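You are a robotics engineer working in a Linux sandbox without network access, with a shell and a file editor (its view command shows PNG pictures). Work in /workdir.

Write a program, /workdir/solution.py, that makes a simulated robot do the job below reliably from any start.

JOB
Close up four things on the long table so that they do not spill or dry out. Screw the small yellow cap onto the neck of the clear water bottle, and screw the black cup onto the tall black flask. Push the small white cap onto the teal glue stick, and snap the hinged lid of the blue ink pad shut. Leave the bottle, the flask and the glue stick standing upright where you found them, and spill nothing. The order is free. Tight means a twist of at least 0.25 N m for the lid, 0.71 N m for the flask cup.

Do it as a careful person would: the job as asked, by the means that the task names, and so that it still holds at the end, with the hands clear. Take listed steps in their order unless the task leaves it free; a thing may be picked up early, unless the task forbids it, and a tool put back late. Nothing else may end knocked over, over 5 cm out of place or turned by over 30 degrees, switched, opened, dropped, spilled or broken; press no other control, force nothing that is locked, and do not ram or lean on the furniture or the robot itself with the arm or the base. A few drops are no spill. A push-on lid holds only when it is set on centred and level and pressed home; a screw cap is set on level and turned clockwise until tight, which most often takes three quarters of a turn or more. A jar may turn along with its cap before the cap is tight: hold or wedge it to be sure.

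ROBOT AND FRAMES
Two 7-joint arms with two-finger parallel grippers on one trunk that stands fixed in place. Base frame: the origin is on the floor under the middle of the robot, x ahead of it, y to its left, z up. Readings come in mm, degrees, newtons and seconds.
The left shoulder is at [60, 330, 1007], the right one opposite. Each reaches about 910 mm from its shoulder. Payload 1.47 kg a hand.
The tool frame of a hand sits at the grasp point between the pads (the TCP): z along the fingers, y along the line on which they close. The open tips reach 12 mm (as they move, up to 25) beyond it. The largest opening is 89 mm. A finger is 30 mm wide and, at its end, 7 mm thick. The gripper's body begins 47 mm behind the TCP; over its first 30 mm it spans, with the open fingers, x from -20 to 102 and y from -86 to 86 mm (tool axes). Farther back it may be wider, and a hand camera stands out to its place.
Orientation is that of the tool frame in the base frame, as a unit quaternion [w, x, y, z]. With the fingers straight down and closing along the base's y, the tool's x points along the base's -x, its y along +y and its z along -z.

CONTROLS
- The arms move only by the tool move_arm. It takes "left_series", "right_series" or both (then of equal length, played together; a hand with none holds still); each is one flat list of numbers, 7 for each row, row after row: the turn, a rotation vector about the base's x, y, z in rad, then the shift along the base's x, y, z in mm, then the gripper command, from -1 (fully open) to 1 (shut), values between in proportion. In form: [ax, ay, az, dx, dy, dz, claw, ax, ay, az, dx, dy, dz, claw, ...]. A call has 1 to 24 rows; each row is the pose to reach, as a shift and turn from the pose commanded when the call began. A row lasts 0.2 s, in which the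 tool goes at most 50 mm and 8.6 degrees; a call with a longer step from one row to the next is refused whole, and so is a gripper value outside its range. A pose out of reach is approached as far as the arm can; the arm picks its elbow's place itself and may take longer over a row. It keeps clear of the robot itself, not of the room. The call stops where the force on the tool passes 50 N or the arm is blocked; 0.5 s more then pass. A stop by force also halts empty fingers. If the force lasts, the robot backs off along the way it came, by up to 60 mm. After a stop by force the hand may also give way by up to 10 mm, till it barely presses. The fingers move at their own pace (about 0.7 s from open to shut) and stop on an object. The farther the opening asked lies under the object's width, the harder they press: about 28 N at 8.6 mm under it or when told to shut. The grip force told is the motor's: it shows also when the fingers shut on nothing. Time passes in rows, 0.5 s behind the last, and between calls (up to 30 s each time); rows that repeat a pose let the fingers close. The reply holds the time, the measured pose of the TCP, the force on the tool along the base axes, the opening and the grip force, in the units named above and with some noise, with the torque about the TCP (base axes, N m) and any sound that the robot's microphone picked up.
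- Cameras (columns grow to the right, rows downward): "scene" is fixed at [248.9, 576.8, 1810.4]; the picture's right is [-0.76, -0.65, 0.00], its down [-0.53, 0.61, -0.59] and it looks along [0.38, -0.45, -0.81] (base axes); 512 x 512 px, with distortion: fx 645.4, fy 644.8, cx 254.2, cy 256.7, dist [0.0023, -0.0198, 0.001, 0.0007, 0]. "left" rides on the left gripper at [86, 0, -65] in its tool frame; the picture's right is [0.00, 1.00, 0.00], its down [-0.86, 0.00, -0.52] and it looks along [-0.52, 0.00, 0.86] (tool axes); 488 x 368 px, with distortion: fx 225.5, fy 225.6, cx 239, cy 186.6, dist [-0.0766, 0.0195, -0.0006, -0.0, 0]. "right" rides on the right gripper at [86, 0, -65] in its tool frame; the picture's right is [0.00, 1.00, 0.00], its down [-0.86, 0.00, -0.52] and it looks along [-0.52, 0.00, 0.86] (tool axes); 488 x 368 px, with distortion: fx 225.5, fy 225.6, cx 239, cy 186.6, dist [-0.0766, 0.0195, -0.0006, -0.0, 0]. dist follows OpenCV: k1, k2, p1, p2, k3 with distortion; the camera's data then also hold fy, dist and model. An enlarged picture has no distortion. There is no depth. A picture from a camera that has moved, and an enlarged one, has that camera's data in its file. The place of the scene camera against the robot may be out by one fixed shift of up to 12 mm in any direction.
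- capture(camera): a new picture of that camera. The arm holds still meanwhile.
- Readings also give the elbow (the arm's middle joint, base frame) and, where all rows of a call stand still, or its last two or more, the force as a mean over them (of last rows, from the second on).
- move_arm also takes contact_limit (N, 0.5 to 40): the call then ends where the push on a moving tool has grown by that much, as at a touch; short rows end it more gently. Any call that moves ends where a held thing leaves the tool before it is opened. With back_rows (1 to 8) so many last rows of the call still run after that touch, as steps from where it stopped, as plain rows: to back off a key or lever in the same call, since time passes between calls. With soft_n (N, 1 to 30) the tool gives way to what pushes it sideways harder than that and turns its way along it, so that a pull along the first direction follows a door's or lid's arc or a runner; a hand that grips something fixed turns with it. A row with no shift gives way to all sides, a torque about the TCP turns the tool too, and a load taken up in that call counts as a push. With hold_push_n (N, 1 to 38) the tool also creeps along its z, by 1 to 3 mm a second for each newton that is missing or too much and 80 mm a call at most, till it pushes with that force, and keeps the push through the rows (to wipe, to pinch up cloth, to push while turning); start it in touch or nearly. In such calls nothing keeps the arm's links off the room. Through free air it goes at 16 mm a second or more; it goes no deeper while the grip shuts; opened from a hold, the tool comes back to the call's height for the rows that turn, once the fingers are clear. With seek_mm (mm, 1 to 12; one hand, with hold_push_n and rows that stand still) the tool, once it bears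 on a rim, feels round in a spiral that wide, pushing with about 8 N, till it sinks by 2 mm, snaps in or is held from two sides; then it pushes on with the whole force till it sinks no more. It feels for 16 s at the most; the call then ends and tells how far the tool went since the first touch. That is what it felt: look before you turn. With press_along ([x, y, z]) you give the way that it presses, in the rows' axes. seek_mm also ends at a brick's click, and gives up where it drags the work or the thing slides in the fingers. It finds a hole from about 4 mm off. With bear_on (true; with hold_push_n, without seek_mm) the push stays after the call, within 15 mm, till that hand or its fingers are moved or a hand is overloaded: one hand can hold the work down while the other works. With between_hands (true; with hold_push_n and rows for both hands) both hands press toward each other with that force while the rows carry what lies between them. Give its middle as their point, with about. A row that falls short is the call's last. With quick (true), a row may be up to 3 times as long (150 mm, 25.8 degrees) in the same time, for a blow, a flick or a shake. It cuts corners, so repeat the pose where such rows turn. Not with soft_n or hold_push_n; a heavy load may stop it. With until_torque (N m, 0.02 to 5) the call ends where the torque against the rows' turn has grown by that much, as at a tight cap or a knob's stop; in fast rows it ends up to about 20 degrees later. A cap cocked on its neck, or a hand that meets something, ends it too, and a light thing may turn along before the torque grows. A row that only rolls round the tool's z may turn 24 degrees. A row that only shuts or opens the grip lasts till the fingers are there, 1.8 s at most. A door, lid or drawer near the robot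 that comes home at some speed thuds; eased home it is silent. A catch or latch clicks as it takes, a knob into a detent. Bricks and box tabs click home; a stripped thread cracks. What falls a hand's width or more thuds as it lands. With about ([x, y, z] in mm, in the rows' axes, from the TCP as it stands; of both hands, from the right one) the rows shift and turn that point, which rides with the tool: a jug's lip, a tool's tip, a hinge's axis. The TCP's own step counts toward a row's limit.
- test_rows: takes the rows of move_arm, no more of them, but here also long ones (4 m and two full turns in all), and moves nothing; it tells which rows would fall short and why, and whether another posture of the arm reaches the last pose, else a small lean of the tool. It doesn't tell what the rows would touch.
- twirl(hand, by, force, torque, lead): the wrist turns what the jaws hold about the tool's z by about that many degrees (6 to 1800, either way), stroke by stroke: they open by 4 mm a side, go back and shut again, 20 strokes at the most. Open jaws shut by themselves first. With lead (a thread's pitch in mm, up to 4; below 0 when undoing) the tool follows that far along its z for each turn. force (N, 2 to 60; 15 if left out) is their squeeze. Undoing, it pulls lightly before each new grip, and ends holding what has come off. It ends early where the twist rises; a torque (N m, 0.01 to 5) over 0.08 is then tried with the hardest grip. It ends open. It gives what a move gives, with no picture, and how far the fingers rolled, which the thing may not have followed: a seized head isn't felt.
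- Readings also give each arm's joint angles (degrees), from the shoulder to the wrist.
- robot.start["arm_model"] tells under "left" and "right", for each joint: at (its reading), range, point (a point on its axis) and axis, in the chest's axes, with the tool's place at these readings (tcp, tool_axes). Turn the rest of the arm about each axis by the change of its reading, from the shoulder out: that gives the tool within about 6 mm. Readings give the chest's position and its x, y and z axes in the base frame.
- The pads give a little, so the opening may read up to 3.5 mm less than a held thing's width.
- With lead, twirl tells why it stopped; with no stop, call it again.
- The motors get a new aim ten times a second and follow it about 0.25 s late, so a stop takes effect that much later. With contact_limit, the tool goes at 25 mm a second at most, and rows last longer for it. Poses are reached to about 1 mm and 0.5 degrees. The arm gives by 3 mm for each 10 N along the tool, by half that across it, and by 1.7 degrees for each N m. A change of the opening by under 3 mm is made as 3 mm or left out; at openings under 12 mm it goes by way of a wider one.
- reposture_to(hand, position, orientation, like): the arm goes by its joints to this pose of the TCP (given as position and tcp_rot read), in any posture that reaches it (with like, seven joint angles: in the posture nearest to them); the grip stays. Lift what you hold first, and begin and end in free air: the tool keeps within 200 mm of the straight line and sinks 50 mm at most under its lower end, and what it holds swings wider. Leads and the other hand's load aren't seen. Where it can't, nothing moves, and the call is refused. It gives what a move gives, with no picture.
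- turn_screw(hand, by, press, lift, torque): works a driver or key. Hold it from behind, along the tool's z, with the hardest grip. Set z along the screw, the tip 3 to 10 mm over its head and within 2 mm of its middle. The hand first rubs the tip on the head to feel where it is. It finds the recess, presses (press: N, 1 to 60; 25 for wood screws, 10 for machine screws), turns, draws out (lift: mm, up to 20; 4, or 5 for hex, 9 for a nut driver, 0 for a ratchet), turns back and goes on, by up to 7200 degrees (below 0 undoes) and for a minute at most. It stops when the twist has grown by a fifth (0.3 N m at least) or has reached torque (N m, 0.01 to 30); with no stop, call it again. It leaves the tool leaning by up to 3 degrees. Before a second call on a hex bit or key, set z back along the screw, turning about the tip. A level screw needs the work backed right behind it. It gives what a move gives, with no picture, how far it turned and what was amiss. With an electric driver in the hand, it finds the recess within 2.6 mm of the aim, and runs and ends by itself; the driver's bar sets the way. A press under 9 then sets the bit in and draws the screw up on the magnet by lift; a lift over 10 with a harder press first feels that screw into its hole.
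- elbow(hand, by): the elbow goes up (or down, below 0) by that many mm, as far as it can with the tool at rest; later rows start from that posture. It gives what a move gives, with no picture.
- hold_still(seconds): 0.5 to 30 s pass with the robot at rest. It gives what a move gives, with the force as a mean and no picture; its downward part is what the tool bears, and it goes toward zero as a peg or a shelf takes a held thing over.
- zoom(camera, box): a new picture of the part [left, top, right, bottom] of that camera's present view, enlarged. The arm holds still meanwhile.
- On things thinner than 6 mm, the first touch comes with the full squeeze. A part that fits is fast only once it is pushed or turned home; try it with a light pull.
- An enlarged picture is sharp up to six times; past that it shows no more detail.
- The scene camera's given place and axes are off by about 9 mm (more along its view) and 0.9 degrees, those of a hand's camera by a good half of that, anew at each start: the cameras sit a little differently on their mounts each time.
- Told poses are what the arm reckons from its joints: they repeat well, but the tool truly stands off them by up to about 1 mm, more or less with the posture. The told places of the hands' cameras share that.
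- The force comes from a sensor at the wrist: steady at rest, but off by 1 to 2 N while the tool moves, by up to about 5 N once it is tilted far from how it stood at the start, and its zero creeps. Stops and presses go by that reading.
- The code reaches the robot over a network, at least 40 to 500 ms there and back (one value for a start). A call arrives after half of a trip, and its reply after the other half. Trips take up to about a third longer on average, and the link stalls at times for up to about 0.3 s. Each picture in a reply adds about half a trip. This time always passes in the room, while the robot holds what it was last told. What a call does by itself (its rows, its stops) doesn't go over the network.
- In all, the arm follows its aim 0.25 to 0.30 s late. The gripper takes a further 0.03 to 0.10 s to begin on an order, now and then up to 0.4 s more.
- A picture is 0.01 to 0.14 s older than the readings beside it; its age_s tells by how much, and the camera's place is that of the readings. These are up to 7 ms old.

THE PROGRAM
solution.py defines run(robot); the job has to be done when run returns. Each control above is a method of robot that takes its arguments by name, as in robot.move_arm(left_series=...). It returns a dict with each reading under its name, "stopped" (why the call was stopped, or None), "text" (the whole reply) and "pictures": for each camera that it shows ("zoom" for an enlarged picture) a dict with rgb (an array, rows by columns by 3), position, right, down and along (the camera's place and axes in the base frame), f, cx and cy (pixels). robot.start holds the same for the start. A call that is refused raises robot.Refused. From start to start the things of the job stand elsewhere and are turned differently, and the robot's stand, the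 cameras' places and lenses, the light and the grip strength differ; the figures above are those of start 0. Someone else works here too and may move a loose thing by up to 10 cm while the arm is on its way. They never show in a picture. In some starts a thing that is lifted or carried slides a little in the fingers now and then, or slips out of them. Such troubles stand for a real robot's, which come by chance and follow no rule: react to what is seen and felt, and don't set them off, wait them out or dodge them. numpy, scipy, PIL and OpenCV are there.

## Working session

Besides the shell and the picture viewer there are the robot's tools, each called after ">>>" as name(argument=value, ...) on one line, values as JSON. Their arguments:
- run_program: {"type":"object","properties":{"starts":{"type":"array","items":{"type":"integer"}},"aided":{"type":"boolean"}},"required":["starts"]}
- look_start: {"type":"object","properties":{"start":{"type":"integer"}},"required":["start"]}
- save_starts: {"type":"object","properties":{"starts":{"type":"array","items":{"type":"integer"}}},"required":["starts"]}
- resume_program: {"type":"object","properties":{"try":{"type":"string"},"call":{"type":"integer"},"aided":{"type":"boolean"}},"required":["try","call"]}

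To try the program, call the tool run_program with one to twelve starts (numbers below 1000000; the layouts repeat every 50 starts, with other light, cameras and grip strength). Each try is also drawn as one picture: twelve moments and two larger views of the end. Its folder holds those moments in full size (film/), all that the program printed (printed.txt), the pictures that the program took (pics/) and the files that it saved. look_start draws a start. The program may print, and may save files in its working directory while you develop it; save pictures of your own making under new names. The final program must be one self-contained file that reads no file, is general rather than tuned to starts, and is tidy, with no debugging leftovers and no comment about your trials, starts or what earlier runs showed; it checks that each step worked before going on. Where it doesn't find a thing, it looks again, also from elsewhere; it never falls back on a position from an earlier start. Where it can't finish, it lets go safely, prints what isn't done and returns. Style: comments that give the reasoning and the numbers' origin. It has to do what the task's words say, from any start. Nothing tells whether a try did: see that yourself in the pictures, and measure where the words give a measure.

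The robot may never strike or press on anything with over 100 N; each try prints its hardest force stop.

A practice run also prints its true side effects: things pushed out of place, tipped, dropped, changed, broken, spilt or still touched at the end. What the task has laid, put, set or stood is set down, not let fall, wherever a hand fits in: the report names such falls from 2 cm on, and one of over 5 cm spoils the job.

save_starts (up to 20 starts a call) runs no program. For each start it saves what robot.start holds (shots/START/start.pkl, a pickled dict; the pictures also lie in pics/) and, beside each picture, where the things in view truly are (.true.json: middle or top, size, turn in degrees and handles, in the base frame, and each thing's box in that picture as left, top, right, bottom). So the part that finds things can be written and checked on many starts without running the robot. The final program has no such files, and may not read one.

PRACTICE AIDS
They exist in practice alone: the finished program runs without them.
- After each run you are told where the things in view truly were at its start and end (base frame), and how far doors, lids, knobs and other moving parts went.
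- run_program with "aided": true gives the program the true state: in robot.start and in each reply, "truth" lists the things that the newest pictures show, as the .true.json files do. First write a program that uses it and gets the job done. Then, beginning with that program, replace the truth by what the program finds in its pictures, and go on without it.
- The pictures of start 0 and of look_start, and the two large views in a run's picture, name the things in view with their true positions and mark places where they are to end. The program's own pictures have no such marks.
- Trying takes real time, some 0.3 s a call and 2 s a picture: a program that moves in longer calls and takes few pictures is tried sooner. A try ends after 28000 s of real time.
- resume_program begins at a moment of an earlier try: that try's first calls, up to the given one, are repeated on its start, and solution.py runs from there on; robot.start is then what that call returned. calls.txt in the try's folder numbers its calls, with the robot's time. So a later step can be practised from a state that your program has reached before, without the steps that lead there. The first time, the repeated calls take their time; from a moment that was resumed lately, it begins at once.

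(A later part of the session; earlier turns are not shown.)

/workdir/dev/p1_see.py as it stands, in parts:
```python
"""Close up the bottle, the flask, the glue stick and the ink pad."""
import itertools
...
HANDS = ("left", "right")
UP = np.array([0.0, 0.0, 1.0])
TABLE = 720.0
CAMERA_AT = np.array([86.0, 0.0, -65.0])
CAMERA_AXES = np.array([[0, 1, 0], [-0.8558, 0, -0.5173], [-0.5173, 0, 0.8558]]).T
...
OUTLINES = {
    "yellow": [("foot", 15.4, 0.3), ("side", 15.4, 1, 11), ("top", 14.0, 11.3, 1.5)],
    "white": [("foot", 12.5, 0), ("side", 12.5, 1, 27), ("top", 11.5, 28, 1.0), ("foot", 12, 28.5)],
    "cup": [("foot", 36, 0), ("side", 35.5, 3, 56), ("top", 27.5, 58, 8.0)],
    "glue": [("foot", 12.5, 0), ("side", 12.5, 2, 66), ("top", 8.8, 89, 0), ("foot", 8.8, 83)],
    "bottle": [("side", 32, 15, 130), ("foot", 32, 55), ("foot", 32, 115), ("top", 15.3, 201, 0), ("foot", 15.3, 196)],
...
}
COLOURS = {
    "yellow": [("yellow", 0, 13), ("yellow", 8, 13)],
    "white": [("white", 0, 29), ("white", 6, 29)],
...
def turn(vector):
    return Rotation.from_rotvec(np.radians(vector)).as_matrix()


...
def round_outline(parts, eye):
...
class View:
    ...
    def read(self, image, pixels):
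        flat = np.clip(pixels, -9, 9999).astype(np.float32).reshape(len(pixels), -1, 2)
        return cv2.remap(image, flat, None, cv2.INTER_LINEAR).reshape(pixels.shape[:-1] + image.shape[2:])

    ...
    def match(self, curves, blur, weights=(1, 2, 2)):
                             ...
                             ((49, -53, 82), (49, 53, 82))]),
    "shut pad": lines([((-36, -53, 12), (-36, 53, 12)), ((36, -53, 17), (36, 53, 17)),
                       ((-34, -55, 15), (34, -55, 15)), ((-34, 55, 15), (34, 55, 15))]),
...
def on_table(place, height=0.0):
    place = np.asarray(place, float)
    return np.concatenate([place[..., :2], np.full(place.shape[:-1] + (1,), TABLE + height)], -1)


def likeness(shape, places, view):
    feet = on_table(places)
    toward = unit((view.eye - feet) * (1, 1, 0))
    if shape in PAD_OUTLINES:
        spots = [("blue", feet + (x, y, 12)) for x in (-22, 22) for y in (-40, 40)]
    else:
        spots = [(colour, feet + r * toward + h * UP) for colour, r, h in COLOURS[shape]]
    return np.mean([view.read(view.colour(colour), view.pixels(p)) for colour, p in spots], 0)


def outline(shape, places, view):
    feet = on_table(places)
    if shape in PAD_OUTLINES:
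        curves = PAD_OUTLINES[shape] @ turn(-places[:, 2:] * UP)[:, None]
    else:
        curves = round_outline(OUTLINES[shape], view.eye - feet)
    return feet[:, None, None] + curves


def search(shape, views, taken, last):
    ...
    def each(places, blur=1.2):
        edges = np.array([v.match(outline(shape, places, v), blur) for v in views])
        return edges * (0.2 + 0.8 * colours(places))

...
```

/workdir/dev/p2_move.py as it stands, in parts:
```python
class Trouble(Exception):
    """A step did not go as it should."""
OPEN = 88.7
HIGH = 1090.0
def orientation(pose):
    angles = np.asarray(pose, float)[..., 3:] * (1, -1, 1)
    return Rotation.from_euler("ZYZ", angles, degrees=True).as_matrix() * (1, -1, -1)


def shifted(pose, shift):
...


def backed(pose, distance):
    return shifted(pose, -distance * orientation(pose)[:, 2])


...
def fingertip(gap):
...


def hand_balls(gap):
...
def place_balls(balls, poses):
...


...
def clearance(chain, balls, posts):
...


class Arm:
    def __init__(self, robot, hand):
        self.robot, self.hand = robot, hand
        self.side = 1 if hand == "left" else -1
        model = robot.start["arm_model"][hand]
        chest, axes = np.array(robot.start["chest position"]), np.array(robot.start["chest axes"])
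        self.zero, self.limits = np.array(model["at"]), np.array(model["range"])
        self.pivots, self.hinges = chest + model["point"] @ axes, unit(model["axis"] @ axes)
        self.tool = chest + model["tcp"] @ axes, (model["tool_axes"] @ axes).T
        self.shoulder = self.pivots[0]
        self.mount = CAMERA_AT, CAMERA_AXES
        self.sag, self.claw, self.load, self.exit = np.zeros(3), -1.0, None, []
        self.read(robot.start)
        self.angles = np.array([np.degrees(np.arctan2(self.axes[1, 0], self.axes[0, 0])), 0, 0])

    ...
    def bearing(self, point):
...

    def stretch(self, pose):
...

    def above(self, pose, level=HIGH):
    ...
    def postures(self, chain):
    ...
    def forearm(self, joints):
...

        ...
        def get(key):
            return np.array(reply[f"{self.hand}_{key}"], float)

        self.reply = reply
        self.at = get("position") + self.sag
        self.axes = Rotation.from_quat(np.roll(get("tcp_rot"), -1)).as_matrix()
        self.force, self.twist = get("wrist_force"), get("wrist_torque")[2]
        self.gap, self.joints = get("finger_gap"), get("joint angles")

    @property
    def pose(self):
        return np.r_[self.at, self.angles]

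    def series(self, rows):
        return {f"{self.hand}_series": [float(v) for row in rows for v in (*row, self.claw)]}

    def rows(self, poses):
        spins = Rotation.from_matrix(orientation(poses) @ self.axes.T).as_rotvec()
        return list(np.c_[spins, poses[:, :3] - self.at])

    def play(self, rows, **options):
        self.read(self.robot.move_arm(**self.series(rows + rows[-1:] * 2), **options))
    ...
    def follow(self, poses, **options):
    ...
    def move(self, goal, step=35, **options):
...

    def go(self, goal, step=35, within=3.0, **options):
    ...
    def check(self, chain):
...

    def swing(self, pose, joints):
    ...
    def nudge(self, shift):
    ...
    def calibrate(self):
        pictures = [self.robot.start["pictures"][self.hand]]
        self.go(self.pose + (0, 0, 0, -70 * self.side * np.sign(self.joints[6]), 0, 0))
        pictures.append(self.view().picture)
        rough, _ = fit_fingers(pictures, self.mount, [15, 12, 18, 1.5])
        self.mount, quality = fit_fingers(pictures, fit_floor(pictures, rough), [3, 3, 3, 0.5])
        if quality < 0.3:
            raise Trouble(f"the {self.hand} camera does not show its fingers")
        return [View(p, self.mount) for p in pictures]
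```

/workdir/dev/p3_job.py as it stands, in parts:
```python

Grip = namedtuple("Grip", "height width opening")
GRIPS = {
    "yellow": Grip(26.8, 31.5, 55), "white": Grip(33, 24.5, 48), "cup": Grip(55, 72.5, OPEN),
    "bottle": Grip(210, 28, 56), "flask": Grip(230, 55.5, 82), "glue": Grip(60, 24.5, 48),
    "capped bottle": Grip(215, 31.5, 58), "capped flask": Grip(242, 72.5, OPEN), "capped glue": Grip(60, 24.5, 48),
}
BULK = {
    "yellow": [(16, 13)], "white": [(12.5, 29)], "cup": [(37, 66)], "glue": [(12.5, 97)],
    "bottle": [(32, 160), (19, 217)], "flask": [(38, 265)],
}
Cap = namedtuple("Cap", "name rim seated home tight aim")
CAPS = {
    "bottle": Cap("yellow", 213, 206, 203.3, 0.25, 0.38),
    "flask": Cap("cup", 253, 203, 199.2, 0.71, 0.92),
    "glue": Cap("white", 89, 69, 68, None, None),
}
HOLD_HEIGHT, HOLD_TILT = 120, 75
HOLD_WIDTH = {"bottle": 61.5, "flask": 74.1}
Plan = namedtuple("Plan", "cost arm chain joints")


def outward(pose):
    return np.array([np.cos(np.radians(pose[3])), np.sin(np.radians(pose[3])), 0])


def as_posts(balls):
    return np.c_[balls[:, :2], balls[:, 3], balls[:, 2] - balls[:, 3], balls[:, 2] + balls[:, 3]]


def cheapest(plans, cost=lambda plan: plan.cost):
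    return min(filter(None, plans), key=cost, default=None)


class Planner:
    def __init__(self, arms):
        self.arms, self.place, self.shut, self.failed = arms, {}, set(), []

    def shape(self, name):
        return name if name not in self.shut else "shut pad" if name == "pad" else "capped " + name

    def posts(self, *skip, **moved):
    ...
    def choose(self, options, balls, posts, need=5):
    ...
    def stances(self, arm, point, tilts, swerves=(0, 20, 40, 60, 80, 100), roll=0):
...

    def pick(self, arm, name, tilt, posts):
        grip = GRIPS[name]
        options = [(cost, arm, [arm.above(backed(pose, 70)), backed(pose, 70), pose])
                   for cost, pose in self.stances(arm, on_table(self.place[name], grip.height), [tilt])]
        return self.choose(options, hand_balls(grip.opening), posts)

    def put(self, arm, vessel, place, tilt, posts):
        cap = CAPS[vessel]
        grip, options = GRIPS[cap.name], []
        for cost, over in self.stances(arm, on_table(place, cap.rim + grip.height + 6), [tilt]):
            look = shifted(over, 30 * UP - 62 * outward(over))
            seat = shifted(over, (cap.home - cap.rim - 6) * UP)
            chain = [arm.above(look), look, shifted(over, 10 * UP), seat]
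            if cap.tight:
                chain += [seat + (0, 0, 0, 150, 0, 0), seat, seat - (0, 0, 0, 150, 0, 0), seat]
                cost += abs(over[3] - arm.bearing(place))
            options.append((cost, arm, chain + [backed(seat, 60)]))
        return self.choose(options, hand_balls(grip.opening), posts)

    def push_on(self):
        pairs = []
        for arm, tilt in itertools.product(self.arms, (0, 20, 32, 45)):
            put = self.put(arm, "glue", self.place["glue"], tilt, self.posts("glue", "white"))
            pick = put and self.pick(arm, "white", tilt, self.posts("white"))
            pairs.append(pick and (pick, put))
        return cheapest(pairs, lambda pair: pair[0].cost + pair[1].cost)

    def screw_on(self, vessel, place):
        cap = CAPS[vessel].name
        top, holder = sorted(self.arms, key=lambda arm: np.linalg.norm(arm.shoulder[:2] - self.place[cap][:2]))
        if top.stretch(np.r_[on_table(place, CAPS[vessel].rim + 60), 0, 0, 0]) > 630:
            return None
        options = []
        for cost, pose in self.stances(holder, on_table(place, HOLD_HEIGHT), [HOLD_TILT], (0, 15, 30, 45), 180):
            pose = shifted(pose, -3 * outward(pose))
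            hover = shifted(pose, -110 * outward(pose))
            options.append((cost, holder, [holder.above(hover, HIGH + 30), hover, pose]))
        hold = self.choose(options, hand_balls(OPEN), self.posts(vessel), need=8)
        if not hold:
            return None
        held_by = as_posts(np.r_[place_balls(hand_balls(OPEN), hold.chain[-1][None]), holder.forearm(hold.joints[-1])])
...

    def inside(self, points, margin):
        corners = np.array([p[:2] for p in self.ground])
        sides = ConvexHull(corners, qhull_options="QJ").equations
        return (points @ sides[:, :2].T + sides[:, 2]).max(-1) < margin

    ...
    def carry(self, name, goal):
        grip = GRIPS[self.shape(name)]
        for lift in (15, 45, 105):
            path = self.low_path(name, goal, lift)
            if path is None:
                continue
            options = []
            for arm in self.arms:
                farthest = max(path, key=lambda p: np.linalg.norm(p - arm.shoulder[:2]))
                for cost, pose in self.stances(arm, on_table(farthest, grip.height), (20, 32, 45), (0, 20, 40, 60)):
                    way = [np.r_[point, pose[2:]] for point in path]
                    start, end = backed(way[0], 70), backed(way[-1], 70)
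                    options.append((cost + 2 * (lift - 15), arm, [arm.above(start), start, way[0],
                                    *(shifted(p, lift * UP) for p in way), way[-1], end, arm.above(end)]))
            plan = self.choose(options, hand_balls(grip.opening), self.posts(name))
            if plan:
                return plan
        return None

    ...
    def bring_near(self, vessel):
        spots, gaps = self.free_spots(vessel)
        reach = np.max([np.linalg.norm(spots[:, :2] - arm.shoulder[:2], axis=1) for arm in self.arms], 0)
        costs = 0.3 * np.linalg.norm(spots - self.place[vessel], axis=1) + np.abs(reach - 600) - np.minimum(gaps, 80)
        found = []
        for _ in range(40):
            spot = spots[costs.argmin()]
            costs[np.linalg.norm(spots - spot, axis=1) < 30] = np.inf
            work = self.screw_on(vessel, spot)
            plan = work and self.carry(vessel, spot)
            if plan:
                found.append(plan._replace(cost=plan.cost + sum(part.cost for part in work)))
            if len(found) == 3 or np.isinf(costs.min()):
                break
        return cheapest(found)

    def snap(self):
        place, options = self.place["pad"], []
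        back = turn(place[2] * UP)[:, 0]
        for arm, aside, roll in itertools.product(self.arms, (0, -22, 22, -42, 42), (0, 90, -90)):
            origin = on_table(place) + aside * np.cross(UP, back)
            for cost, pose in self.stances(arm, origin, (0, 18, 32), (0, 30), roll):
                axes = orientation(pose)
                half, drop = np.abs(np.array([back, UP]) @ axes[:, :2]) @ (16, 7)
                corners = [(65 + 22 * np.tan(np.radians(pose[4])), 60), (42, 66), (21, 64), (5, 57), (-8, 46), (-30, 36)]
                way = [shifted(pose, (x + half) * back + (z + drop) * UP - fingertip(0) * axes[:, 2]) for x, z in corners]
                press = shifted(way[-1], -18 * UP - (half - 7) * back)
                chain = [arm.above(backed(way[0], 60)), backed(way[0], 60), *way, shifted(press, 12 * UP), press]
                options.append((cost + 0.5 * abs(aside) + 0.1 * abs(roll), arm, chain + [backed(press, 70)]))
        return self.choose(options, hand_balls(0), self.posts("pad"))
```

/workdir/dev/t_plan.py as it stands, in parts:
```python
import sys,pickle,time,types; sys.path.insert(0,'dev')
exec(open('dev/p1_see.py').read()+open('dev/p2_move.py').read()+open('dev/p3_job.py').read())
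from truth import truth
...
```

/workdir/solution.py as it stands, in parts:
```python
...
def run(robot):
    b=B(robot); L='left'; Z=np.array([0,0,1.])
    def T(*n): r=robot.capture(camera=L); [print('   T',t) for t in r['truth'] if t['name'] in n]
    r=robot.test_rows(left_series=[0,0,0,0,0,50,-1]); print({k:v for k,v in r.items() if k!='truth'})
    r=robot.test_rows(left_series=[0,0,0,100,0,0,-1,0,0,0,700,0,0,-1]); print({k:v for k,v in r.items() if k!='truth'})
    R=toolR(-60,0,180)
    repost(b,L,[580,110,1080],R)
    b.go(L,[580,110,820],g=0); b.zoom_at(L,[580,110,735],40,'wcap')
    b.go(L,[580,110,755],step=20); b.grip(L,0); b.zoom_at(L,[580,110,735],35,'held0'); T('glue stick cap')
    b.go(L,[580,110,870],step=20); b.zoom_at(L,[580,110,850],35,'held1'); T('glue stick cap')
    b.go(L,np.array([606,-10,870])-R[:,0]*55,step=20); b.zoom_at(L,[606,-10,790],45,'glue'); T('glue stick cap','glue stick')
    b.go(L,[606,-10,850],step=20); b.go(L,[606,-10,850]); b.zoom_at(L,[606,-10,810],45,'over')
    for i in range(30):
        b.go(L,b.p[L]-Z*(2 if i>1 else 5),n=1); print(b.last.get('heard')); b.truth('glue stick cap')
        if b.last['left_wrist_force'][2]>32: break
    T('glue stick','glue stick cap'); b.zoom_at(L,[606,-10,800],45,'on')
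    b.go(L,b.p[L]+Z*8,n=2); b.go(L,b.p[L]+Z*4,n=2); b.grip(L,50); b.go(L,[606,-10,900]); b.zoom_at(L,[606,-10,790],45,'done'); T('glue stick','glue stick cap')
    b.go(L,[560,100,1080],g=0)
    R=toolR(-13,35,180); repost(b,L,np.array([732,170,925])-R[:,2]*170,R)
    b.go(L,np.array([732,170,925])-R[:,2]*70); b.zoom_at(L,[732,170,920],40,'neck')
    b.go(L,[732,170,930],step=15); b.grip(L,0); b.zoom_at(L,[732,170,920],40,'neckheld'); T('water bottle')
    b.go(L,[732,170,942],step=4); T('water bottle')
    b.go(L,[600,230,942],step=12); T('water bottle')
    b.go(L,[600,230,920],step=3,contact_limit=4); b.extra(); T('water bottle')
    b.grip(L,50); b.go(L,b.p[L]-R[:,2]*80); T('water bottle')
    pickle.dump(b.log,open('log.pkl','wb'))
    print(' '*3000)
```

```bash
cd /workdir; python - <<'E'
s=open('dev/p3_job.py').read()
a=s.index("    def pick("); b=s.index("    def inside(")
s=s[:a]+'''    def pick(self, arm, name, tilt, posts):
        point = on_table(self.place[name], grip_height(name, tilt))
        options = [(cost, arm, [arm.above(backed(pose, 70)), backed(pose, 70), pose])
                   for cost, pose in self.stances(arm, point, [tilt])]
        return self.choose(options, hand_balls(GRIPS[name].opening), posts)

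    def put(self, arm, vessel, place, tilt, posts):
        cap, options = CAPS[vessel], []
        for cost, seat in self.stances(arm, on_table(place, cap.home + grip_height(cap.name, tilt)), [tilt]):
            over = shifted(seat, (cap.rim - cap.home + 15) * UP)
            look = shifted(over, 20 * UP - 62 * outward(over))
            options.append((cost, arm, [arm.above(look), look, over, seat, backed(seat, 70)]))
        return self.choose(options, hand_balls(GRIPS[cap.name].opening), posts)

    def fetch(self, arms, vessel, place, posts):
        cap, plans = CAPS[vessel].name, []
        for arm, tilt in itertools.product(arms, GRIPS[cap].tilts):
            if plans and 1.0 * tilt > min(plan.cost for plan in plans):
                continue
            put = self.put(arm, vessel, place, tilt, np.r_[self.posts(cap, vessel), posts])
            pick = put and self.pick(arm, cap, tilt, np.r_[self.posts(cap, **{vessel: place}), posts])
            if pick:
                plans.append(Fetch(pick.cost + put.cost, pick, put))
        return cheapest(plans)

    def push_on(self):
        return self.fetch(self.arms, "glue", self.place["glue"], np.zeros((0, 5)))

    def screw_on(self, vessel, place):
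        cap = CAPS[vessel]
        top, holder = sorted(self.arms, key=lambda arm: np.linalg.norm(arm.shoulder[:2] - self.found[cap.name][:2]))
        seat = np.r_[on_table(place, cap.home + GRIPS[cap.name].height), top.bearing(place), 0, 0]
        if top.stretch(backed(seat, 70)) > 630:
            return None
        options = []
        for cost, pose in self.stances(holder, on_table(place, HOLD_HEIGHT), [HOLD_TILT], (0, 15, 30, 45), 180):
            pose = shifted(pose, -3 * outward(pose))
            options.append((cost, holder, [holder.above(backed(pose, 110), HIGH + 30), backed(pose, 110), pose]))
        hold = self.choose(options, hand_balls(OPEN), self.posts(vessel), need=8)
        if not hold:
            return None
        held_by = as_posts(np.r_[place_balls(hand_balls(OPEN), hold.chain[-1][None]), holder.forearm(hold.joints[-1])])
        chain = [top.above(backed(seat, 70)), backed(seat, 70), seat, turned(seat, 150), seat, turned(seat, -150)]
        twist = self.choose([(0, top, chain)], hand_balls(OPEN), np.r_[self.posts(cap.name, vessel), held_by])
        if not twist or cap.name not in self.place:
            return twist and Screw(hold.cost + twist.cost, hold, None, twist)
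        fetch = self.fetch([top], vessel, place, held_by)
        return fetch and Screw(hold.cost + fetch.cost + twist.cost, hold, fetch, twist)

'''+s[b:]
s=s.replace('''Grip = namedtuple("Grip", "height width opening")
GRIPS = {
    "yellow": Grip(26.8, 31.5, 55), "white": Grip(33, 24.5, 48), "cup": Grip(55, 72.5, OPEN),
    "bottle": Grip(210, 28, 56), "flask": Grip(230, 55.5, 82), "glue": Grip(60, 24.5, 48),
    "capped bottle": Grip(215, 31.5, 58), "capped flask": Grip(242, 72.5, OPEN), "capped glue": Grip(60, 24.5, 48),
}''','''Grip = namedtuple("Grip", "height width opening tilts")
GRIPS = {
    "yellow": Grip(26.8, 31.5, 55, (0, 18)),
    "white": Grip(33, 24.5, 48, (0, 20, 32, 45)),
    "cup": Grip(55, 72.5, OPEN, (0, 18, 32)),
    "bottle": Grip(210, 28, 56, (20, 32, 45)),
    "capped bottle": Grip(215, 31.5, 58, (20, 32, 45)),
    "flask": Grip(230, 55.5, 82, (20, 32, 45)),
    "capped flask": Grip(242, 72.5, OPEN, (20, 32, 45)),
}''')
s=s.replace('''Plan = namedtuple("Plan", "cost arm chain joints")
''','''Plan = namedtuple("Plan", "cost arm chain joints")
Fetch = namedtuple("Fetch", "cost pick put")
Screw = namedtuple("Screw", "cost hold fetch twist")


def grip_height(shape, tilt):
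    grip, tilt = GRIPS[shape], np.radians(tilt)
    return max(grip.height, fingertip(grip.width) * np.cos(tilt) + 16 * np.sin(tilt) + 2)
''')
s=s.replace('''def cheapest(plans, cost=lambda plan: plan.cost):
    return min(filter(None, plans), key=cost, default=None)''','''def cheapest(plans):
    return min(filter(None, plans), key=lambda plan: plan.cost, default=None)''')
s=s.replace("self.arms, self.place, self.shut, self.failed = arms, {}, set(), []","self.arms, self.place, self.found, self.shut, self.failed = arms, {}, {}, set(), []")
s=s.replace('''        return name if name not in self.shut else "shut pad" if name == "pad" else "capped " + name''','''        if name == "pad":
            return "shut pad" if name in self.shut else name
        return "capped " + name if name in self.capped else name''').replace("        self.arms, self.place, self.found, self.shut, self.failed = arms, {}, {}, set(), []","        self.arms, self.place, self.found = arms, {}, {}\n        self.capped, self.shut, self.failed = set(), set(), []")
s=s.replace("if not twist or cap.name not in self.place:","if not twist or vessel in self.capped:")
s=s.replace("for p in self.ground]","for p in self.found.values()]")
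s=s.replace('''                for cost, pose in self.stances(arm, on_table(farthest, grip.height), (20, 32, 45), (0, 20, 40, 60)):
                    way = [np.r_[point, pose[2:]] for point in path]''','''                for cost, pose in self.stances(arm, on_table(farthest), grip.tilts, (0, 20, 40, 60)):
                    way = [np.r_[on_table(point, grip_height(shape, pose[4])), pose[3:]] for point in path]''').replace('''        grip = GRIPS[self.shape(name)]
        for lift''','''        shape = self.shape(name)
        grip = GRIPS[shape]
        for lift''')
s=s.replace("plan.cost + sum(part.cost for part in work)","plan.cost + work.cost")
open('dev/p3_job.py','w').write(s)
s=open('dev/p2_move.py').read()
s=s.replace('''def backed(''','''def turned(pose, yaw):
    return pose + (0, 0, 0, yaw, 0, 0)


def backed(''').replace("self.go(self.pose + (0, 0, 0, -70 * self.side * np.sign(self.joints[6]), 0, 0))","self.go(turned(self.pose, -70 * self.side * np.sign(self.joints[6])))").replace("self.sag, self.claw, self.load, self.exit = np.zeros(3), -1.0, None, []","self.sag, self.claw, self.load, self.parked = np.zeros(3), -1.0, None, False")
s=s.replace('''    def series(''','''    @property
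    def eye(self):
        return self.at + self.axes @ self.mount[0]

    def series(''')
open('dev/p2_move.py','w').write(s)
s=open('dev/p1_see.py').read()
s=s.replace('''def outline(shape, places, view):''','''def outline(shape, places, eye):''').replace("round_outline(OUTLINES[shape], view.eye - feet)","round_outline(OUTLINES[shape], eye - feet)").replace("outline(shape, places, v), blur","outline(shape, places, v.eye), blur")
s=s.replace('''}
COLOURS = {''','''    "capped glue": [("foot", 12.5, 0), ("side", 12.5, 2, 95), ("foot", 12.5, 68), ("top", 11.5, 96, 1.0)],
    "capped bottle": [("side", 32, 15, 130), ("foot", 32, 55), ("foot", 32, 115), ("top", 14, 214.6, 1.5), ("foot", 15.3, 196)],
    "capped flask": [("foot", 38, 1), ("side", 38, 4, 190), ("side", 35.5, 202, 255), ("top", 27.5, 257.2, 8.0)],
    "bottle top": [("top", 15.3, 200, 0), ("foot", 15.3, 197)],
    "flask top": [("top", 28, 253, 0), ("foot", 28, 253)],
    "capped bottle top": [("top", 14, 214.6, 1.5), ("foot", 15.4, 204)],
    "capped flask top": [("top", 27.5, 257.2, 8.0), ("side", 35.5, 202, 255), ("foot", 36, 200)],
}
COLOURS = {''')
s=s.replace("for colour, r, h in COLOURS[shape]]","for colour, r, h in COLOURS[shape.split()[-1]]]")
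open('dev/p1_see.py','w').write(s)
E
cat > dev/p4_do.py <<'E'


Hold = namedtuple("Hold", "foot upright seen")
WORDS = {"pad": "ink pad", "glue": "glue stick", "bottle": "water bottle", "flask": "flask",
         "yellow": "yellow cap", "white": "white cap", "cup": "black cup"}


class Job(Planner):
    def __init__(self, robot):
        super().__init__([Arm(robot, hand) for hand in HANDS])
        self.robot, self.home, self.troubles = robot, {}, dict.fromkeys(WORDS, 0)

    def park(self, arm):
        pose = np.array([380, 390 * arm.side, 1230, -15 * arm.side, 35, 0.0])
        if not arm.parked:
            arm.swing(pose, arm.postures([pose])[0])
            arm.parked = True

    def glances(self):
        yield [arm.view() for arm in self.arms]
        for x, y, z, yaw, tilt in ((440, 110, 1230, 0, 35), (520, 330, 1180, 0, 50)):
            views = []
            for arm in self.arms:
                parked = arm.pose
                arm.go(np.array([x, y * arm.side, z, yaw, tilt, 0]))
                views.append(arm.view())
                arm.go(parked)
            yield views

    def survey(self, views=()):
        views, last = list(views), self.place
        loose = [cap.name for vessel, cap in CAPS.items() if vessel not in self.capped]
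        for more in self.glances():
            views += more
            self.place, sure = {}, True
            for name in ["pad", *CAPS, *loose]:
                taken = [(place, 35 if other == "pad" else BULK[other][0][0] + BULK[name][0][0] - 8)
                         for other, place in self.place.items()]
                place, quality = search(self.shape(name), views, taken, last.get(name))
                same = name in last and np.linalg.norm(place[:2] - last[name][:2]) < 12
                if quality > FOUND[name]:
                    self.place[name] = last[name] if same else place
                sure &= quality > FOUND[name] and (same or len(views) >= 4)
            if sure:
                break
        self.found = {**self.place, **self.found}

    def locate(self, arm, name, shape, span=14):
        place = self.place[name]
        corners = outline(shape, place + [(a * span, b * span, 0) for a in (1, -1) for b in (1, -1)], arm.eye)
        view = arm.view(corners)
        weights = (0.2, 0, 3) if "bottle top" in shape else (1, 2, 2)
        best, quality = climb(lambda trials, blur: view.match(outline(shape, trials, view.eye), blur, weights),
                              place, [span, span, 20 * (name == "pad")])
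        if quality < 0.3:
            raise Trouble(f"the {WORDS[name]} is not where it was")
        self.place[name] = best
        return view

    def enter(self, plan, opening):
        arm = plan.arm
        self.tried = plan.chain[0]
        arm.swing(plan.chain[0], plan.joints[0])
        arm.parked = False
        arm.grip(opening)
        arm.check(plan.chain[1:])
        arm.go(plan.chain[1])

    def withdraw(self, arm):
        if arm.parked:
            return
        if arm.at[2] < HIGH - 10:
            arm.move(backed(arm.pose, 110 if arm.angles[1] > 60 else 70), 20)
        arm.go(arm.above(arm.pose, HIGH + 30 * (arm.angles[1] > 60)), within=10)
        arm.grip(OPEN)
        self.park(arm)

    def close_on(self, arm, name, width):
        arm.grip(0)
        if abs(arm.gap - width) > 3.5:
            gap = arm.gap
            arm.grip(min(OPEN, max(gap, width) + 22))
            raise Trouble(f"the fingers shut to {gap:.0f} mm on the {WORDS[name]}, not {width:.0f}")

    def take(self, plan, name):
        arm, shape = plan.arm, self.shape(name)
        grip = GRIPS[shape]
        self.enter(plan, grip.opening)
        self.locate(arm, name, shape + " top" if name in CAPS else shape)
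        pose = np.r_[self.place[name][:2], plan.chain[2][2:]]
        arm.go(backed(pose, 45), 20, within=1)
        arm.go(pose, 10, within=0.8, contact_limit=8)
        self.close_on(arm, name, grip.width)
        arm.load = name

    def touch_down(self, arm, depth, limit=3):
        return arm.move(shifted(arm.pose, -depth * UP), 2.5, contact_limit=limit)

    def let_go(self, arm):
        arm.grip(GRIPS[self.shape(arm.load)].opening)
        arm.load = None

    def shift(self, plan, name):
        arm = plan.arm
        self.take(plan, name)
        if name in CAPS:
            self.home.setdefault(name, self.place[name])
        lifted = plan.chain[3:-3]
        arm.go(np.r_[arm.at[:2], lifted[0][2:]], 4)
        for pose in lifted[1:]:
            arm.go(pose, 12)
        self.place[name] = np.r_[arm.at[:2], 0]
        if not self.touch_down(arm, arm.at[2] - plan.chain[2][2] + 6):
            raise Trouble(f"the {WORDS[name]} did not meet the table")
        self.let_go(arm)

    def in_hand(self, arm, name, foot, upright, view=None):
        parts = OUTLINES[name]
        if view is None:
            middle = arm.at + arm.axes @ foot
            curves = middle + round_outline(parts, (arm.eye - middle)[None])
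            view = arm.view(np.array([curves + 9 * d for d in np.r_[np.eye(3), -np.eye(3)]]))
        eye = (view.eye - view.tcp) @ view.tool

        def score(trials, blur):
            frames = turn(trials[:, 3:] * (0, 1, 0)) @ upright
            curves = round_outline(parts, np.einsum("ni,nij->nj", eye - trials[:, :3], frames))
            points = trials[:, None, None, :3] + curves @ np.swapaxes(frames, 1, 2)[:, None]
            return view.match(view.tcp + points @ view.tool.T, blur)

        return climb(score, np.r_[foot, 0], [7, 1, 7, 15], 9000)

    def cross(self, arm, goal, name):
        balls = np.r_[hand_balls(GRIPS[name].width), [[0, 0, GRIPS[name].height - 15, BULK[name][0][0] + 12]]]
        for level in (goal[2], goal[2] + 50, goal[2] + 100, HIGH):
            chain = [arm.pose, arm.above(arm.pose, level), arm.above(goal, level), goal]
            if clearance(np.array(chain[1:3]), balls, self.posts(name)) > 12:
                break
        arm.check(chain[1:])
        for pose in chain[1:]:
            arm.go(pose, 25)

    def set_on(self, fetch, vessel):
        arm, cap = fetch.pick.arm, CAPS[vessel]
        self.take(fetch.pick, cap.name)
        view = self.locate(arm, cap.name, cap.name, 5)
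        foot, upright = (on_table(self.place[cap.name]) - arm.at) @ arm.axes, arm.axes.T
        first, _ = self.in_hand(arm, cap.name, foot, upright, view)
        self.way_back = [fetch.pick.chain[1], shifted(arm.pose, 12 * UP)]
        arm.go(shifted(arm.pose, 12 * UP), 4)
        arm.go(fetch.pick.chain[1], 20)
        _, look, over, _, _ = fetch.put.chain
        self.cross(arm, look, cap.name)
        for _ in range(3):
            self.locate(arm, vessel, vessel if vessel == "glue" else vessel + " top")
            now, quality = self.in_hand(arm, cap.name, foot, upright)
            slide = now - first
            if np.linalg.norm(slide / (1, 1, 1, 2)) < 1.2:
                slide *= 0
            pose = over + (0, 0, 0, 0, slide[3], 0)
            pose[:3] = on_table(self.place[vessel], cap.rim + 4) - orientation(pose) @ (foot + slide[:3])
            arm.go(shifted(pose, 11 * UP), 15)
            arm.go(pose, 5, within=0.5)
            depth = cap.rim + 4 - cap.seated
            touched = self.touch_down(arm, depth + 5)
            if touched and pose[2] - arm.at[2] > depth - 2.5:
                self.capped.add(vessel)
                del self.place[cap.name]
                return arm.at + arm.axes @ (foot + slide[:3])
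            arm.go(shifted(pose, 11 * UP), 8)
            arm.go(look, 20)
        raise Trouble(f"the {WORDS[cap.name]} does not go onto the {WORDS[vessel]}")

    def press(self, arm, rest, force):
        start, heard = arm.at[2], False
        for _ in range(20):
            if heard or arm.force[2] - rest > force or start - arm.at[2] > 8:
                break
            heard = arm.nudge(-2.5 * UP) is None and "snap" in arm.reply.get("heard", "")
        reached = arm.force[2] - rest
        arm.nudge(max(reached, 0) / 1.3 * UP)
        return heard or reached > force

    def close_glue(self, fetch):
        arm = fetch.pick.arm
        self.set_on(fetch, "glue")
        pressed = self.press(arm, arm.force[2] - 3, 28)
        self.let_go(arm)
        self.place["glue"] = np.r_[arm.at[:2], 0]
        arm.go(backed(arm.pose, 70), 10)
        self.locate(arm, "glue", "capped glue")
        if not pressed:
            raise Trouble("the white cap did not snap home")
        self.shut.add("glue")

    def close_pad(self, plan):
        arm = plan.arm
        self.enter(plan._replace(chain=[plan.chain[0], backed(plan.chain[1], 50), *plan.chain[1:]]), OPEN)
        self.locate(arm, "pad", "pad")
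        plan = self.snap(plan)
        arm.grip(0)
        arm.go(plan.chain[1])
        for pose in plan.chain[2:-2]:
            arm.go(pose, 8, contact_limit=10)
        rest = arm.force[2]
        touched = self.touch_down(arm, 20, 5)
        pressed = touched and self.press(arm, rest, 18)
        high = arm.at[2] - plan.chain[-2][2]
        if not pressed or abs(high) > 3:
            raise Trouble(f"the lid of the ink pad stopped {high:.0f} mm from shut")
        arm.go(backed(arm.pose, 110), 15)
        arm.grip(OPEN)
        self.locate(arm, "pad", "shut pad")
        self.shut.add("pad")

    def steady(self, plan, vessel):
        arm, before = plan.arm, self.place[vessel]
        self.enter(plan, OPEN)
        self.locate(arm, vessel, self.shape(vessel))
        pose = shifted(plan.chain[2], self.place[vessel] - before)
        arm.go(backed(pose, 60), 20, within=1)
        arm.go(pose, 10, within=0.8, contact_limit=6)
        self.close_on(arm, vessel, HOLD_WIDTH[vessel])

    def stroke(self, arm, degrees, step, push, **options):
        poses = [turned(arm.pose, -a) for a in np.linspace(0, degrees, int(np.ceil(degrees / step)) + 1)[1:]]
        before = arm.angles[0]
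        arm.follow(np.array(poses), hold_push_n=push, press_along=[0, 0, -1], **options)
        return before - arm.angles[0]

    def tighten(self, arm, vessel, foot):
        cap = CAPS[vessel]
        grip, total = GRIPS[cap.name], 0
        for _ in range(4):
            pose = np.r_[foot + grip.height * UP, arm.bearing(foot), 0, 0]
            arm.go(pose)
            spare = 163 - arm.side * arm.joints[6]
            arm.go(turned(pose, spare), within=0.6)
            rest = arm.twist
            self.close_on(arm, cap.name, grip.width)
            arm.load, left, push = cap.name, 325, 5
            while left > 12 and arm.twist - rest < 0.4 * cap.aim:
                left -= max(5, self.stroke(arm, min(left, 120), 6, push, until_torque=0.3 * cap.aim))
            for _ in range(12):
                twist = arm.twist - rest
                if twist > cap.aim or left < 0:
                    break
                left -= self.stroke(arm, np.clip((cap.aim - twist) / cap.stiffness + 1, 2, 10), 2, push)
                if arm.twist - rest < twist + 0.02:
                    push = min(push + 6, 23)
            twist, total = arm.twist - rest, total + 325 - left
            foot = np.r_[foot[:2], arm.at[2] - grip.height]
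            self.let_go(arm)
            arm.nudge(push / 1.3 * UP)
            if twist > 1.1 * cap.tight:
                return twist, foot[2] - TABLE - cap.home
        raise Trouble(f"the {WORDS[cap.name]} does not get tight")

    def close_screw(self, plan, vessel):
        arm, cap = plan.twist.arm, CAPS[vessel]
        self.home.setdefault(vessel, self.place[vessel])
        self.steady(plan.hold, vessel)
        if plan.fetch:
            foot = self.set_on(plan.fetch, vessel)
            self.let_go(arm)
        else:
            self.enter(plan.twist, GRIPS[cap.name].opening)
            self.locate(arm, vessel, f"capped {vessel} top")
            foot = on_table(self.place[vessel], cap.seated)
        twist, high = self.tighten(arm, vessel, foot)
        if high > 2.5:
            raise Trouble(f"the {WORDS[cap.name]} jams {high:.0f} mm too high")
        print(f"The {WORDS[cap.name]} is on the {WORDS[vessel]}, tight with {twist:.2f} N m.")
        self.shut.add(vessel)

    def clear_away(self):
        for arm in sorted(self.arms, key=lambda arm: arm.angles[1] > 60):
            if arm.load and arm.gap > 10:
                if arm.load not in CAPS and arm.load in self.place and arm.at[2] > TABLE + 70:
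                    self.cross(arm, self.way_back[0], arm.load)
                    arm.go(self.way_back[1], 15)
                self.touch_down(arm, 125 if arm.load in CAPS else 20)
            if arm.load:
                self.let_go(arm)
            elif arm.angles[1] > 60:
                arm.grip(OPEN)
            self.withdraw(arm)

    def away(self, name):
        return name in self.home and name in self.place and np.linalg.norm(self.place[name] - self.home[name]) > 15

    def small_steps(self):
        steps = []
        if self.wanted("pad"):
            steps.append((self.snap(), "pad", self.close_pad))
        if self.wanted("glue") and "glue" not in self.capped:
            steps.append((self.push_on(), "glue", self.close_glue))
        return [step for step in steps if step[0]]

    def wanted(self, name):
        ready = name == "pad" or name in self.capped or CAPS[name].name in self.place
        return name in self.place and ready and name not in self.shut and self.troubles[name] < 4

    def next_step(self):
        small = self.small_steps()
        for step in small:
            if step[0].cost < 55:
                return step
        for vessel in sorted(HOLD_WIDTH, key=lambda name: not self.away(name)):
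            if self.wanted(vessel):
                here = self.screw_on(vessel, self.place[vessel])
                near = None if here and (here.cost < 130 or self.away(vessel)) else self.bring_near(vessel)
                if near and (not here or near.cost < here.cost):
                    return near, vessel, lambda plan: self.shift(plan, vessel)
                if here:
                    return here, vessel, lambda plan: self.close_screw(plan, vessel)
            if self.away(vessel) and self.troubles[vessel] < 7:
                now, self.place[vessel] = self.place[vessel], self.home[vessel]
                later = {name: plan.cost for plan, name, _ in self.small_steps()}
                self.place[vessel] = now
                for step in small:
                    if step[0].cost < later.get(step[1], np.inf) - 5:
                        return step
                back = self.carry(vessel, self.home[vessel])
                if back:
                    return back, vessel, lambda plan: self.shift(plan, vessel)
        return small[0] if small else None

    def work(self):
        views = [view for arm in self.arms for view in arm.calibrate()]
        for arm in self.arms:
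            self.park(arm)
        for _ in range(30):
            self.survey(views)
            views = []
            step = self.next_step()
            if step is None:
                return
            plan, name, action = step
            try:
                action(plan)
            except (Trouble, self.robot.Refused) as trouble:
                print(f"At the {WORDS[name]}: {trouble}")
                self.troubles[name] += 1
                self.failed.append(self.tried)
            self.clear_away()


def run(robot):
    job = Job(robot)
    try:
        job.work()
    except (Trouble, robot.Refused) as trouble:
        print(f"Cannot go on: {trouble}")
    undone = [f"the {WORDS[name]} is not closed" for name in ("pad", *CAPS) if name not in job.shut]
    undone += [f"the {WORDS[name]} is not back in its place" for name in CAPS if job.away(name)]
    print("Not done: " + "; ".join(undone) + "." if undone else "All four are closed and in their places.")
E
python - <<'E'
s=open('dev/p3_job.py').read()
s=s.replace('''Cap = namedtuple("Cap", "name rim seated home tight aim")''','''Cap = namedtuple("Cap", "name rim seated home tight aim stiffness")''').replace("0.25, 0.38)","0.25, 0.38, 0.015)").replace("0.71, 0.92)","0.71, 0.92, 0.05)").replace("None, None)","None, None, None)")
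s=s.replace('''HOLD_HEIGHT,''','''FOUND = {"pad": 0.2, "bottle": 0.12, "flask": 0.15, "glue": 0.2, "yellow": 0.25, "white": 0.25, "cup": 0.18}
HOLD_HEIGHT,''',1)
a=s.index("    def snap(")
s=s[:a]+'''    def sweep(self, arm, aside, angles):
        place = self.place["pad"]
        back = turn(place[2] * UP)[:, 0]
        pose = np.r_[on_table(place) + aside * np.cross(UP, back), angles]
        axes = orientation(pose)
        half, drop = np.abs(np.array([back, UP]) @ axes[:, :2]) @ (16, 7)
        corners = [(65 + 22 * np.tan(np.radians(pose[4])), 60), (42, 66), (21, 64), (5, 57), (-8, 46), (-30, 36)]
        way = [shifted(pose, (x + half) * back + (z + drop) * UP - fingertip(0) * axes[:, 2]) for x, z in corners]
        look, press = backed(way[0], 100), shifted(way[-1], -18 * UP - (half - 7) * back)
        return [arm.above(look), look, backed(way[0], 45), *way, shifted(press, 12 * UP), press, backed(press, 100)]

    def snap(self):
        options = [(cost + 0.5 * abs(aside) + 0.1 * abs(roll), arm, self.sweep(arm, aside, pose[3:]))
                   for arm, aside, roll in itertools.product(self.arms, (0, -22, 22, -42, 42), (0, 90, -90))
                   for cost, pose in self.stances(arm, on_table(self.place["pad"]), (0, 18, 32), (0, 30), roll)]
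        return self.choose(options, hand_balls(0), self.posts("pad"))
'''
open('dev/p3_job.py','w').write(s)
s=open('dev/p4_do.py').read()
a=s.index("    def close_pad("); b=s.index("    def steady(")
s=s[:a]+'''    def close_pad(self, plan):
        arm, before = plan.arm, self.place["pad"]
        self.enter(plan, 0)
        self.locate(arm, "pad", "pad")
        spin = turn((self.place["pad"] - before) * UP)
        chain = [np.r_[on_table(self.place["pad"]) + spin @ (pose[:3] - on_table(before)), pose[3:]] for pose in plan.chain]
        arm.go(chain[2], 20)
        for pose in chain[3:-2]:
            arm.go(pose, 8, contact_limit=10)
        rest = arm.force[2]
        pressed = self.touch_down(arm, 20, 5) and self.press(arm, rest, 18)
        high = arm.at[2] - chain[-2][2]
        if not pressed or abs(high) > 3:
            raise Trouble(f"the lid of the ink pad stopped {high:.0f} mm from shut")
        arm.go(chain[-1], 15)
        self.locate(arm, "pad", "shut pad")
        self.shut.add("pad")

'''+s[b:]
s=s.replace('''35 if other == "pad" else BULK[other][0][0] + BULK[name][0][0] - 8)''','''BULK[name][0][0] + (25 if other == "pad" else BULK[other][0][0] - 8))''')
open('dev/p4_do.py','w').write(s)
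E
cat > dev/tail.py <<'E'


# ---- development only ----
import pickle, time, traceback
LOG = []
TN = {'water bottle': 'bottle', 'vacuum flask': 'flask', 'glue stick': 'glue', 'ink pad': 'pad', 'glue stick cap': 'white', 'lid': 'yellow'}
TRUE = {}
def note(reply):
    for t in reply.get('truth', []) or []:
        n = TN.get(t['name'], 'cup' if 'cup' in t['name'] else t['name'])
        TRUE[n] = t
class Spy:
    def __init__(s, r): s.r, s.start, s.Refused, s.n, s.t = r, r.start, r.Refused, 0, 0; note(r.start)
    def __getattr__(s, k):
        def f(**kw):
            s.n += 1; rep = getattr(s.r, k)(**kw); note(rep); s.t = rep.get('time', s.t)
            if rep.get('stopped') and 'as much as was asked' not in rep['stopped'] or rep.get('heard'):
                print(f"  #{s.n} {k} stopped={str(rep.get('stopped'))[:150]} heard={rep.get('heard')}")
            return rep
        return f
def tr(n):
    t = TRUE.get(n)
    return np.array(t['centre'], float) if t else np.full(3, np.nan)
def r1(x): return np.round(np.asarray(x, float), 1).tolist()
_search, _climb = search, climb
LAST = {}
def search(shape, views, taken, last):
    p, q = _search(shape, views, taken, last); n = 'pad' if 'pad' in shape else shape.split()[-1]
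    LAST.setdefault('s', []).append(f"{n} {q:.2f}" + (f"({np.linalg.norm(p[:2] - tr(n)[:2]):.0f})" if n in TRUE else f"{p[:2].astype(int).tolist()}"))
    if USE_TRUTH and n in TRUE: return np.r_[tr(n)[:2], 0], 1
    return p, q
def climb(*a, **k):
    b, q = _climb(*a, **k); LAST['c'] = (b, q)
    if LAST.pop('force', None) and USE_TRUTH and LAST['name'] in TRUE: return np.r_[tr(LAST['name'])[:2], 0], 1
    return b, q
def wrap(cls, name, after):
    f = getattr(cls, name)
    def g(self, *a, **k):
        try: out = f(self, *a, **k)
        except Exception as e: after(self, e, *a); raise
        after(self, out, *a); return out
    setattr(cls, name, g)
_view = Arm.view
def view(self, *a):
    v = _view(self, *a); LAST['v'] = v
    LOG.append(dict(n=self.robot.n, hand=self.hand, pic=v.picture, mount=self.mount, true=dict(TRUE), tag=LAST.pop('tag', None), sag=self.sag)); return v
Arm.view = view
_locate = Job.locate
def locate(self, arm, name, shape, *a):
    LAST.update(force=True, name=name, tag=('locate', name, shape, self.place[name])); p0 = self.place[name]
    try: return _locate(self, arm, name, shape, *a)
    finally: b, q = LAST['c']; print(f"  #{self.robot.n} {arm.hand[0]} locate {shape} q{q:.2f} moved{r1(b - p0)} err{r1(b[:2] - tr(name)[:2])} sag{r1(arm.sag)}")
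Job.locate = locate
_inh = Job.in_hand
def in_hand(self, arm, name, foot, upright, view=None):
    if view is None: LAST['tag'] = ('held', name, foot, upright)
    b, q = _inh(self, arm, name, foot, upright, view); t = TRUE.get(name)
    print(f"  #{self.robot.n} in_hand {name} q{q:.2f} foot{r1(foot)} d{r1(b - np.r_[foot, 0])}", t and (r1((tr(name) - arm.at) @ arm.axes), t['tilt'])); return b, q
Job.in_hand = in_hand
def _s(self, out, *a): print(f"#{self.robot.n} t{self.robot.t:.0f} survey", ' '.join(LAST.pop('s', [])))
wrap(Job, 'survey', _s)
def desc(p):
    if p is None: return '-'
    if isinstance(p, Plan): return f"{p.arm.hand[0]}{r1(p.chain[2][3:])}"
    return ' '.join(desc(x) for x in p[1:])
wrap(Job, 'next_step', lambda s, o: isinstance(o, tuple) and print(f"STEP {o[1]} {type(o[0]).__name__} cost {o[0].cost:.0f} {desc(o[0])} n{len(getattr(o[0], 'chain', []))}"))
wrap(Arm, 'calibrate', lambda s, o: print('cal', s.hand, r1(s.mount[0] - CAMERA_AT), np.degrees(Rotation.from_matrix(s.mount[1] @ CAMERA_AXES.T).as_rotvec()).round(2), round(LAST['c'][1], 2)))
wrap(Job, 'close_on', lambda s, o, arm, n, w: print(f"  #{s.robot.n} grip {n} gap {arm.gap} f{arm.reply[arm.hand + '_finger_force']} F{r1(arm.force)}"))
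wrap(Job, 'touch_down', lambda s, o, arm, *a: print(f"  #{s.robot.n} touch {bool(o)} at{r1(arm.at)} F{r1(arm.force)}"))
wrap(Job, 'press', lambda s, o, arm, *a: print(f"  #{s.robot.n} press {o} at{r1(arm.at)} F{r1(arm.force)}"))
wrap(Job, 'stroke', lambda s, o, arm, d, st, push: print(f"  #{s.robot.n} stroke {d:.0f}->{o if isinstance(o, Exception) else round(o)} push{push} z{arm.at[2]:.1f} T{arm.twist:.2f} F{r1(arm.force)} j7 {arm.joints[6]:.0f}"))
_run = run
def run(robot):
    t0 = time.process_time()
    try: _run(Spy(robot))
    except Exception: print(traceback.format_exc())
    print('cpu', round(time.process_time() - t0))
    pickle.dump(LOG, open('log.pkl', 'wb')); print(' ' * 3000)
E
cat > dev/build.sh <<'E'
cd /workdir; cat dev/p1_see.py dev/p2_move.py dev/p3_job.py dev/p4_do.py > solution.py
if [ "$1" != final ]; then cat dev/tail.py >> solution.py; echo "USE_TRUTH = $([ "$1" = truth ] && echo True || echo False)" >> solution.py; fi
python -c "import ast;ast.parse(open('solution.py').read())"
E
bash dev/build.sh truth
```

```text
(no output)
```

>>> run_program(starts=[4], aided=true)

```text
start 4: the program ran to its end; ended at 633 s after 325 calls; force stops 0; side effects: flask was pushed out of place; flask is still touched; picture: runs/015_start4/film.png
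truly, at the start (base frame, mm): water bottle middle [732.0, 170.0, 826.0], turned -33.0 degrees; vacuum flask middle [805.0, -288.0, 846.0], turned -7.0 degrees; glue stick middle [606.0, -10.0, 764.0], turned -75.0 degrees; ink pad lid middle [667.0, -110.0, 764.0], turned to 100.0 degrees (shut 0.0, open 174.0); kitchen scale tare button middle [564.0, 710.0, 739.0], slid to -0.0 (shut 0.0, open 2.0); kitchen scale middle [650.0, 765.0, 729.0], turned -90.0 degrees
truly, at the end (base frame, mm): water bottle middle [732.0, 172.0, 826.0], turned -33.0 degrees; vacuum flask middle [572.0, -253.0, 847.0], turned -102.0 degrees; glue stick middle [606.0, -10.0, 764.0], turned -76.0 degrees; ink pad lid middle [622.0, -110.0, 734.0], turned to -0.0 degrees (shut 0.0, open 174.0); flask cup middle [572.0, -253.0, 952.0], turned -166.0 degrees; ink pad middle [622.0, -110.0, 725.0], turned -90.0 degrees; glue stick cap middle [606.0, -10.0, 803.0], turned -101.0 degrees; index card middle [600.0, -605.0, 720.0], turned -6.0 degrees; rubber stamp middle [755.0, -634.0, 759.0], turned -82.0 degrees
truly, parts that move: ink pad lid turns from 0 (shut) to 174 (open) degrees: 100 at the start, -0 to 100 on the way, -0 at the end; kitchen scale tare button slides from 0 (shut) to 2 (open) mm: -0 at the start, -0 to -0 on the way, -0 at the end; dial turns from 0 (shut) to 355 (open) degrees: 0 at the start, 0 to 0 on the way, 0 at the end
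```

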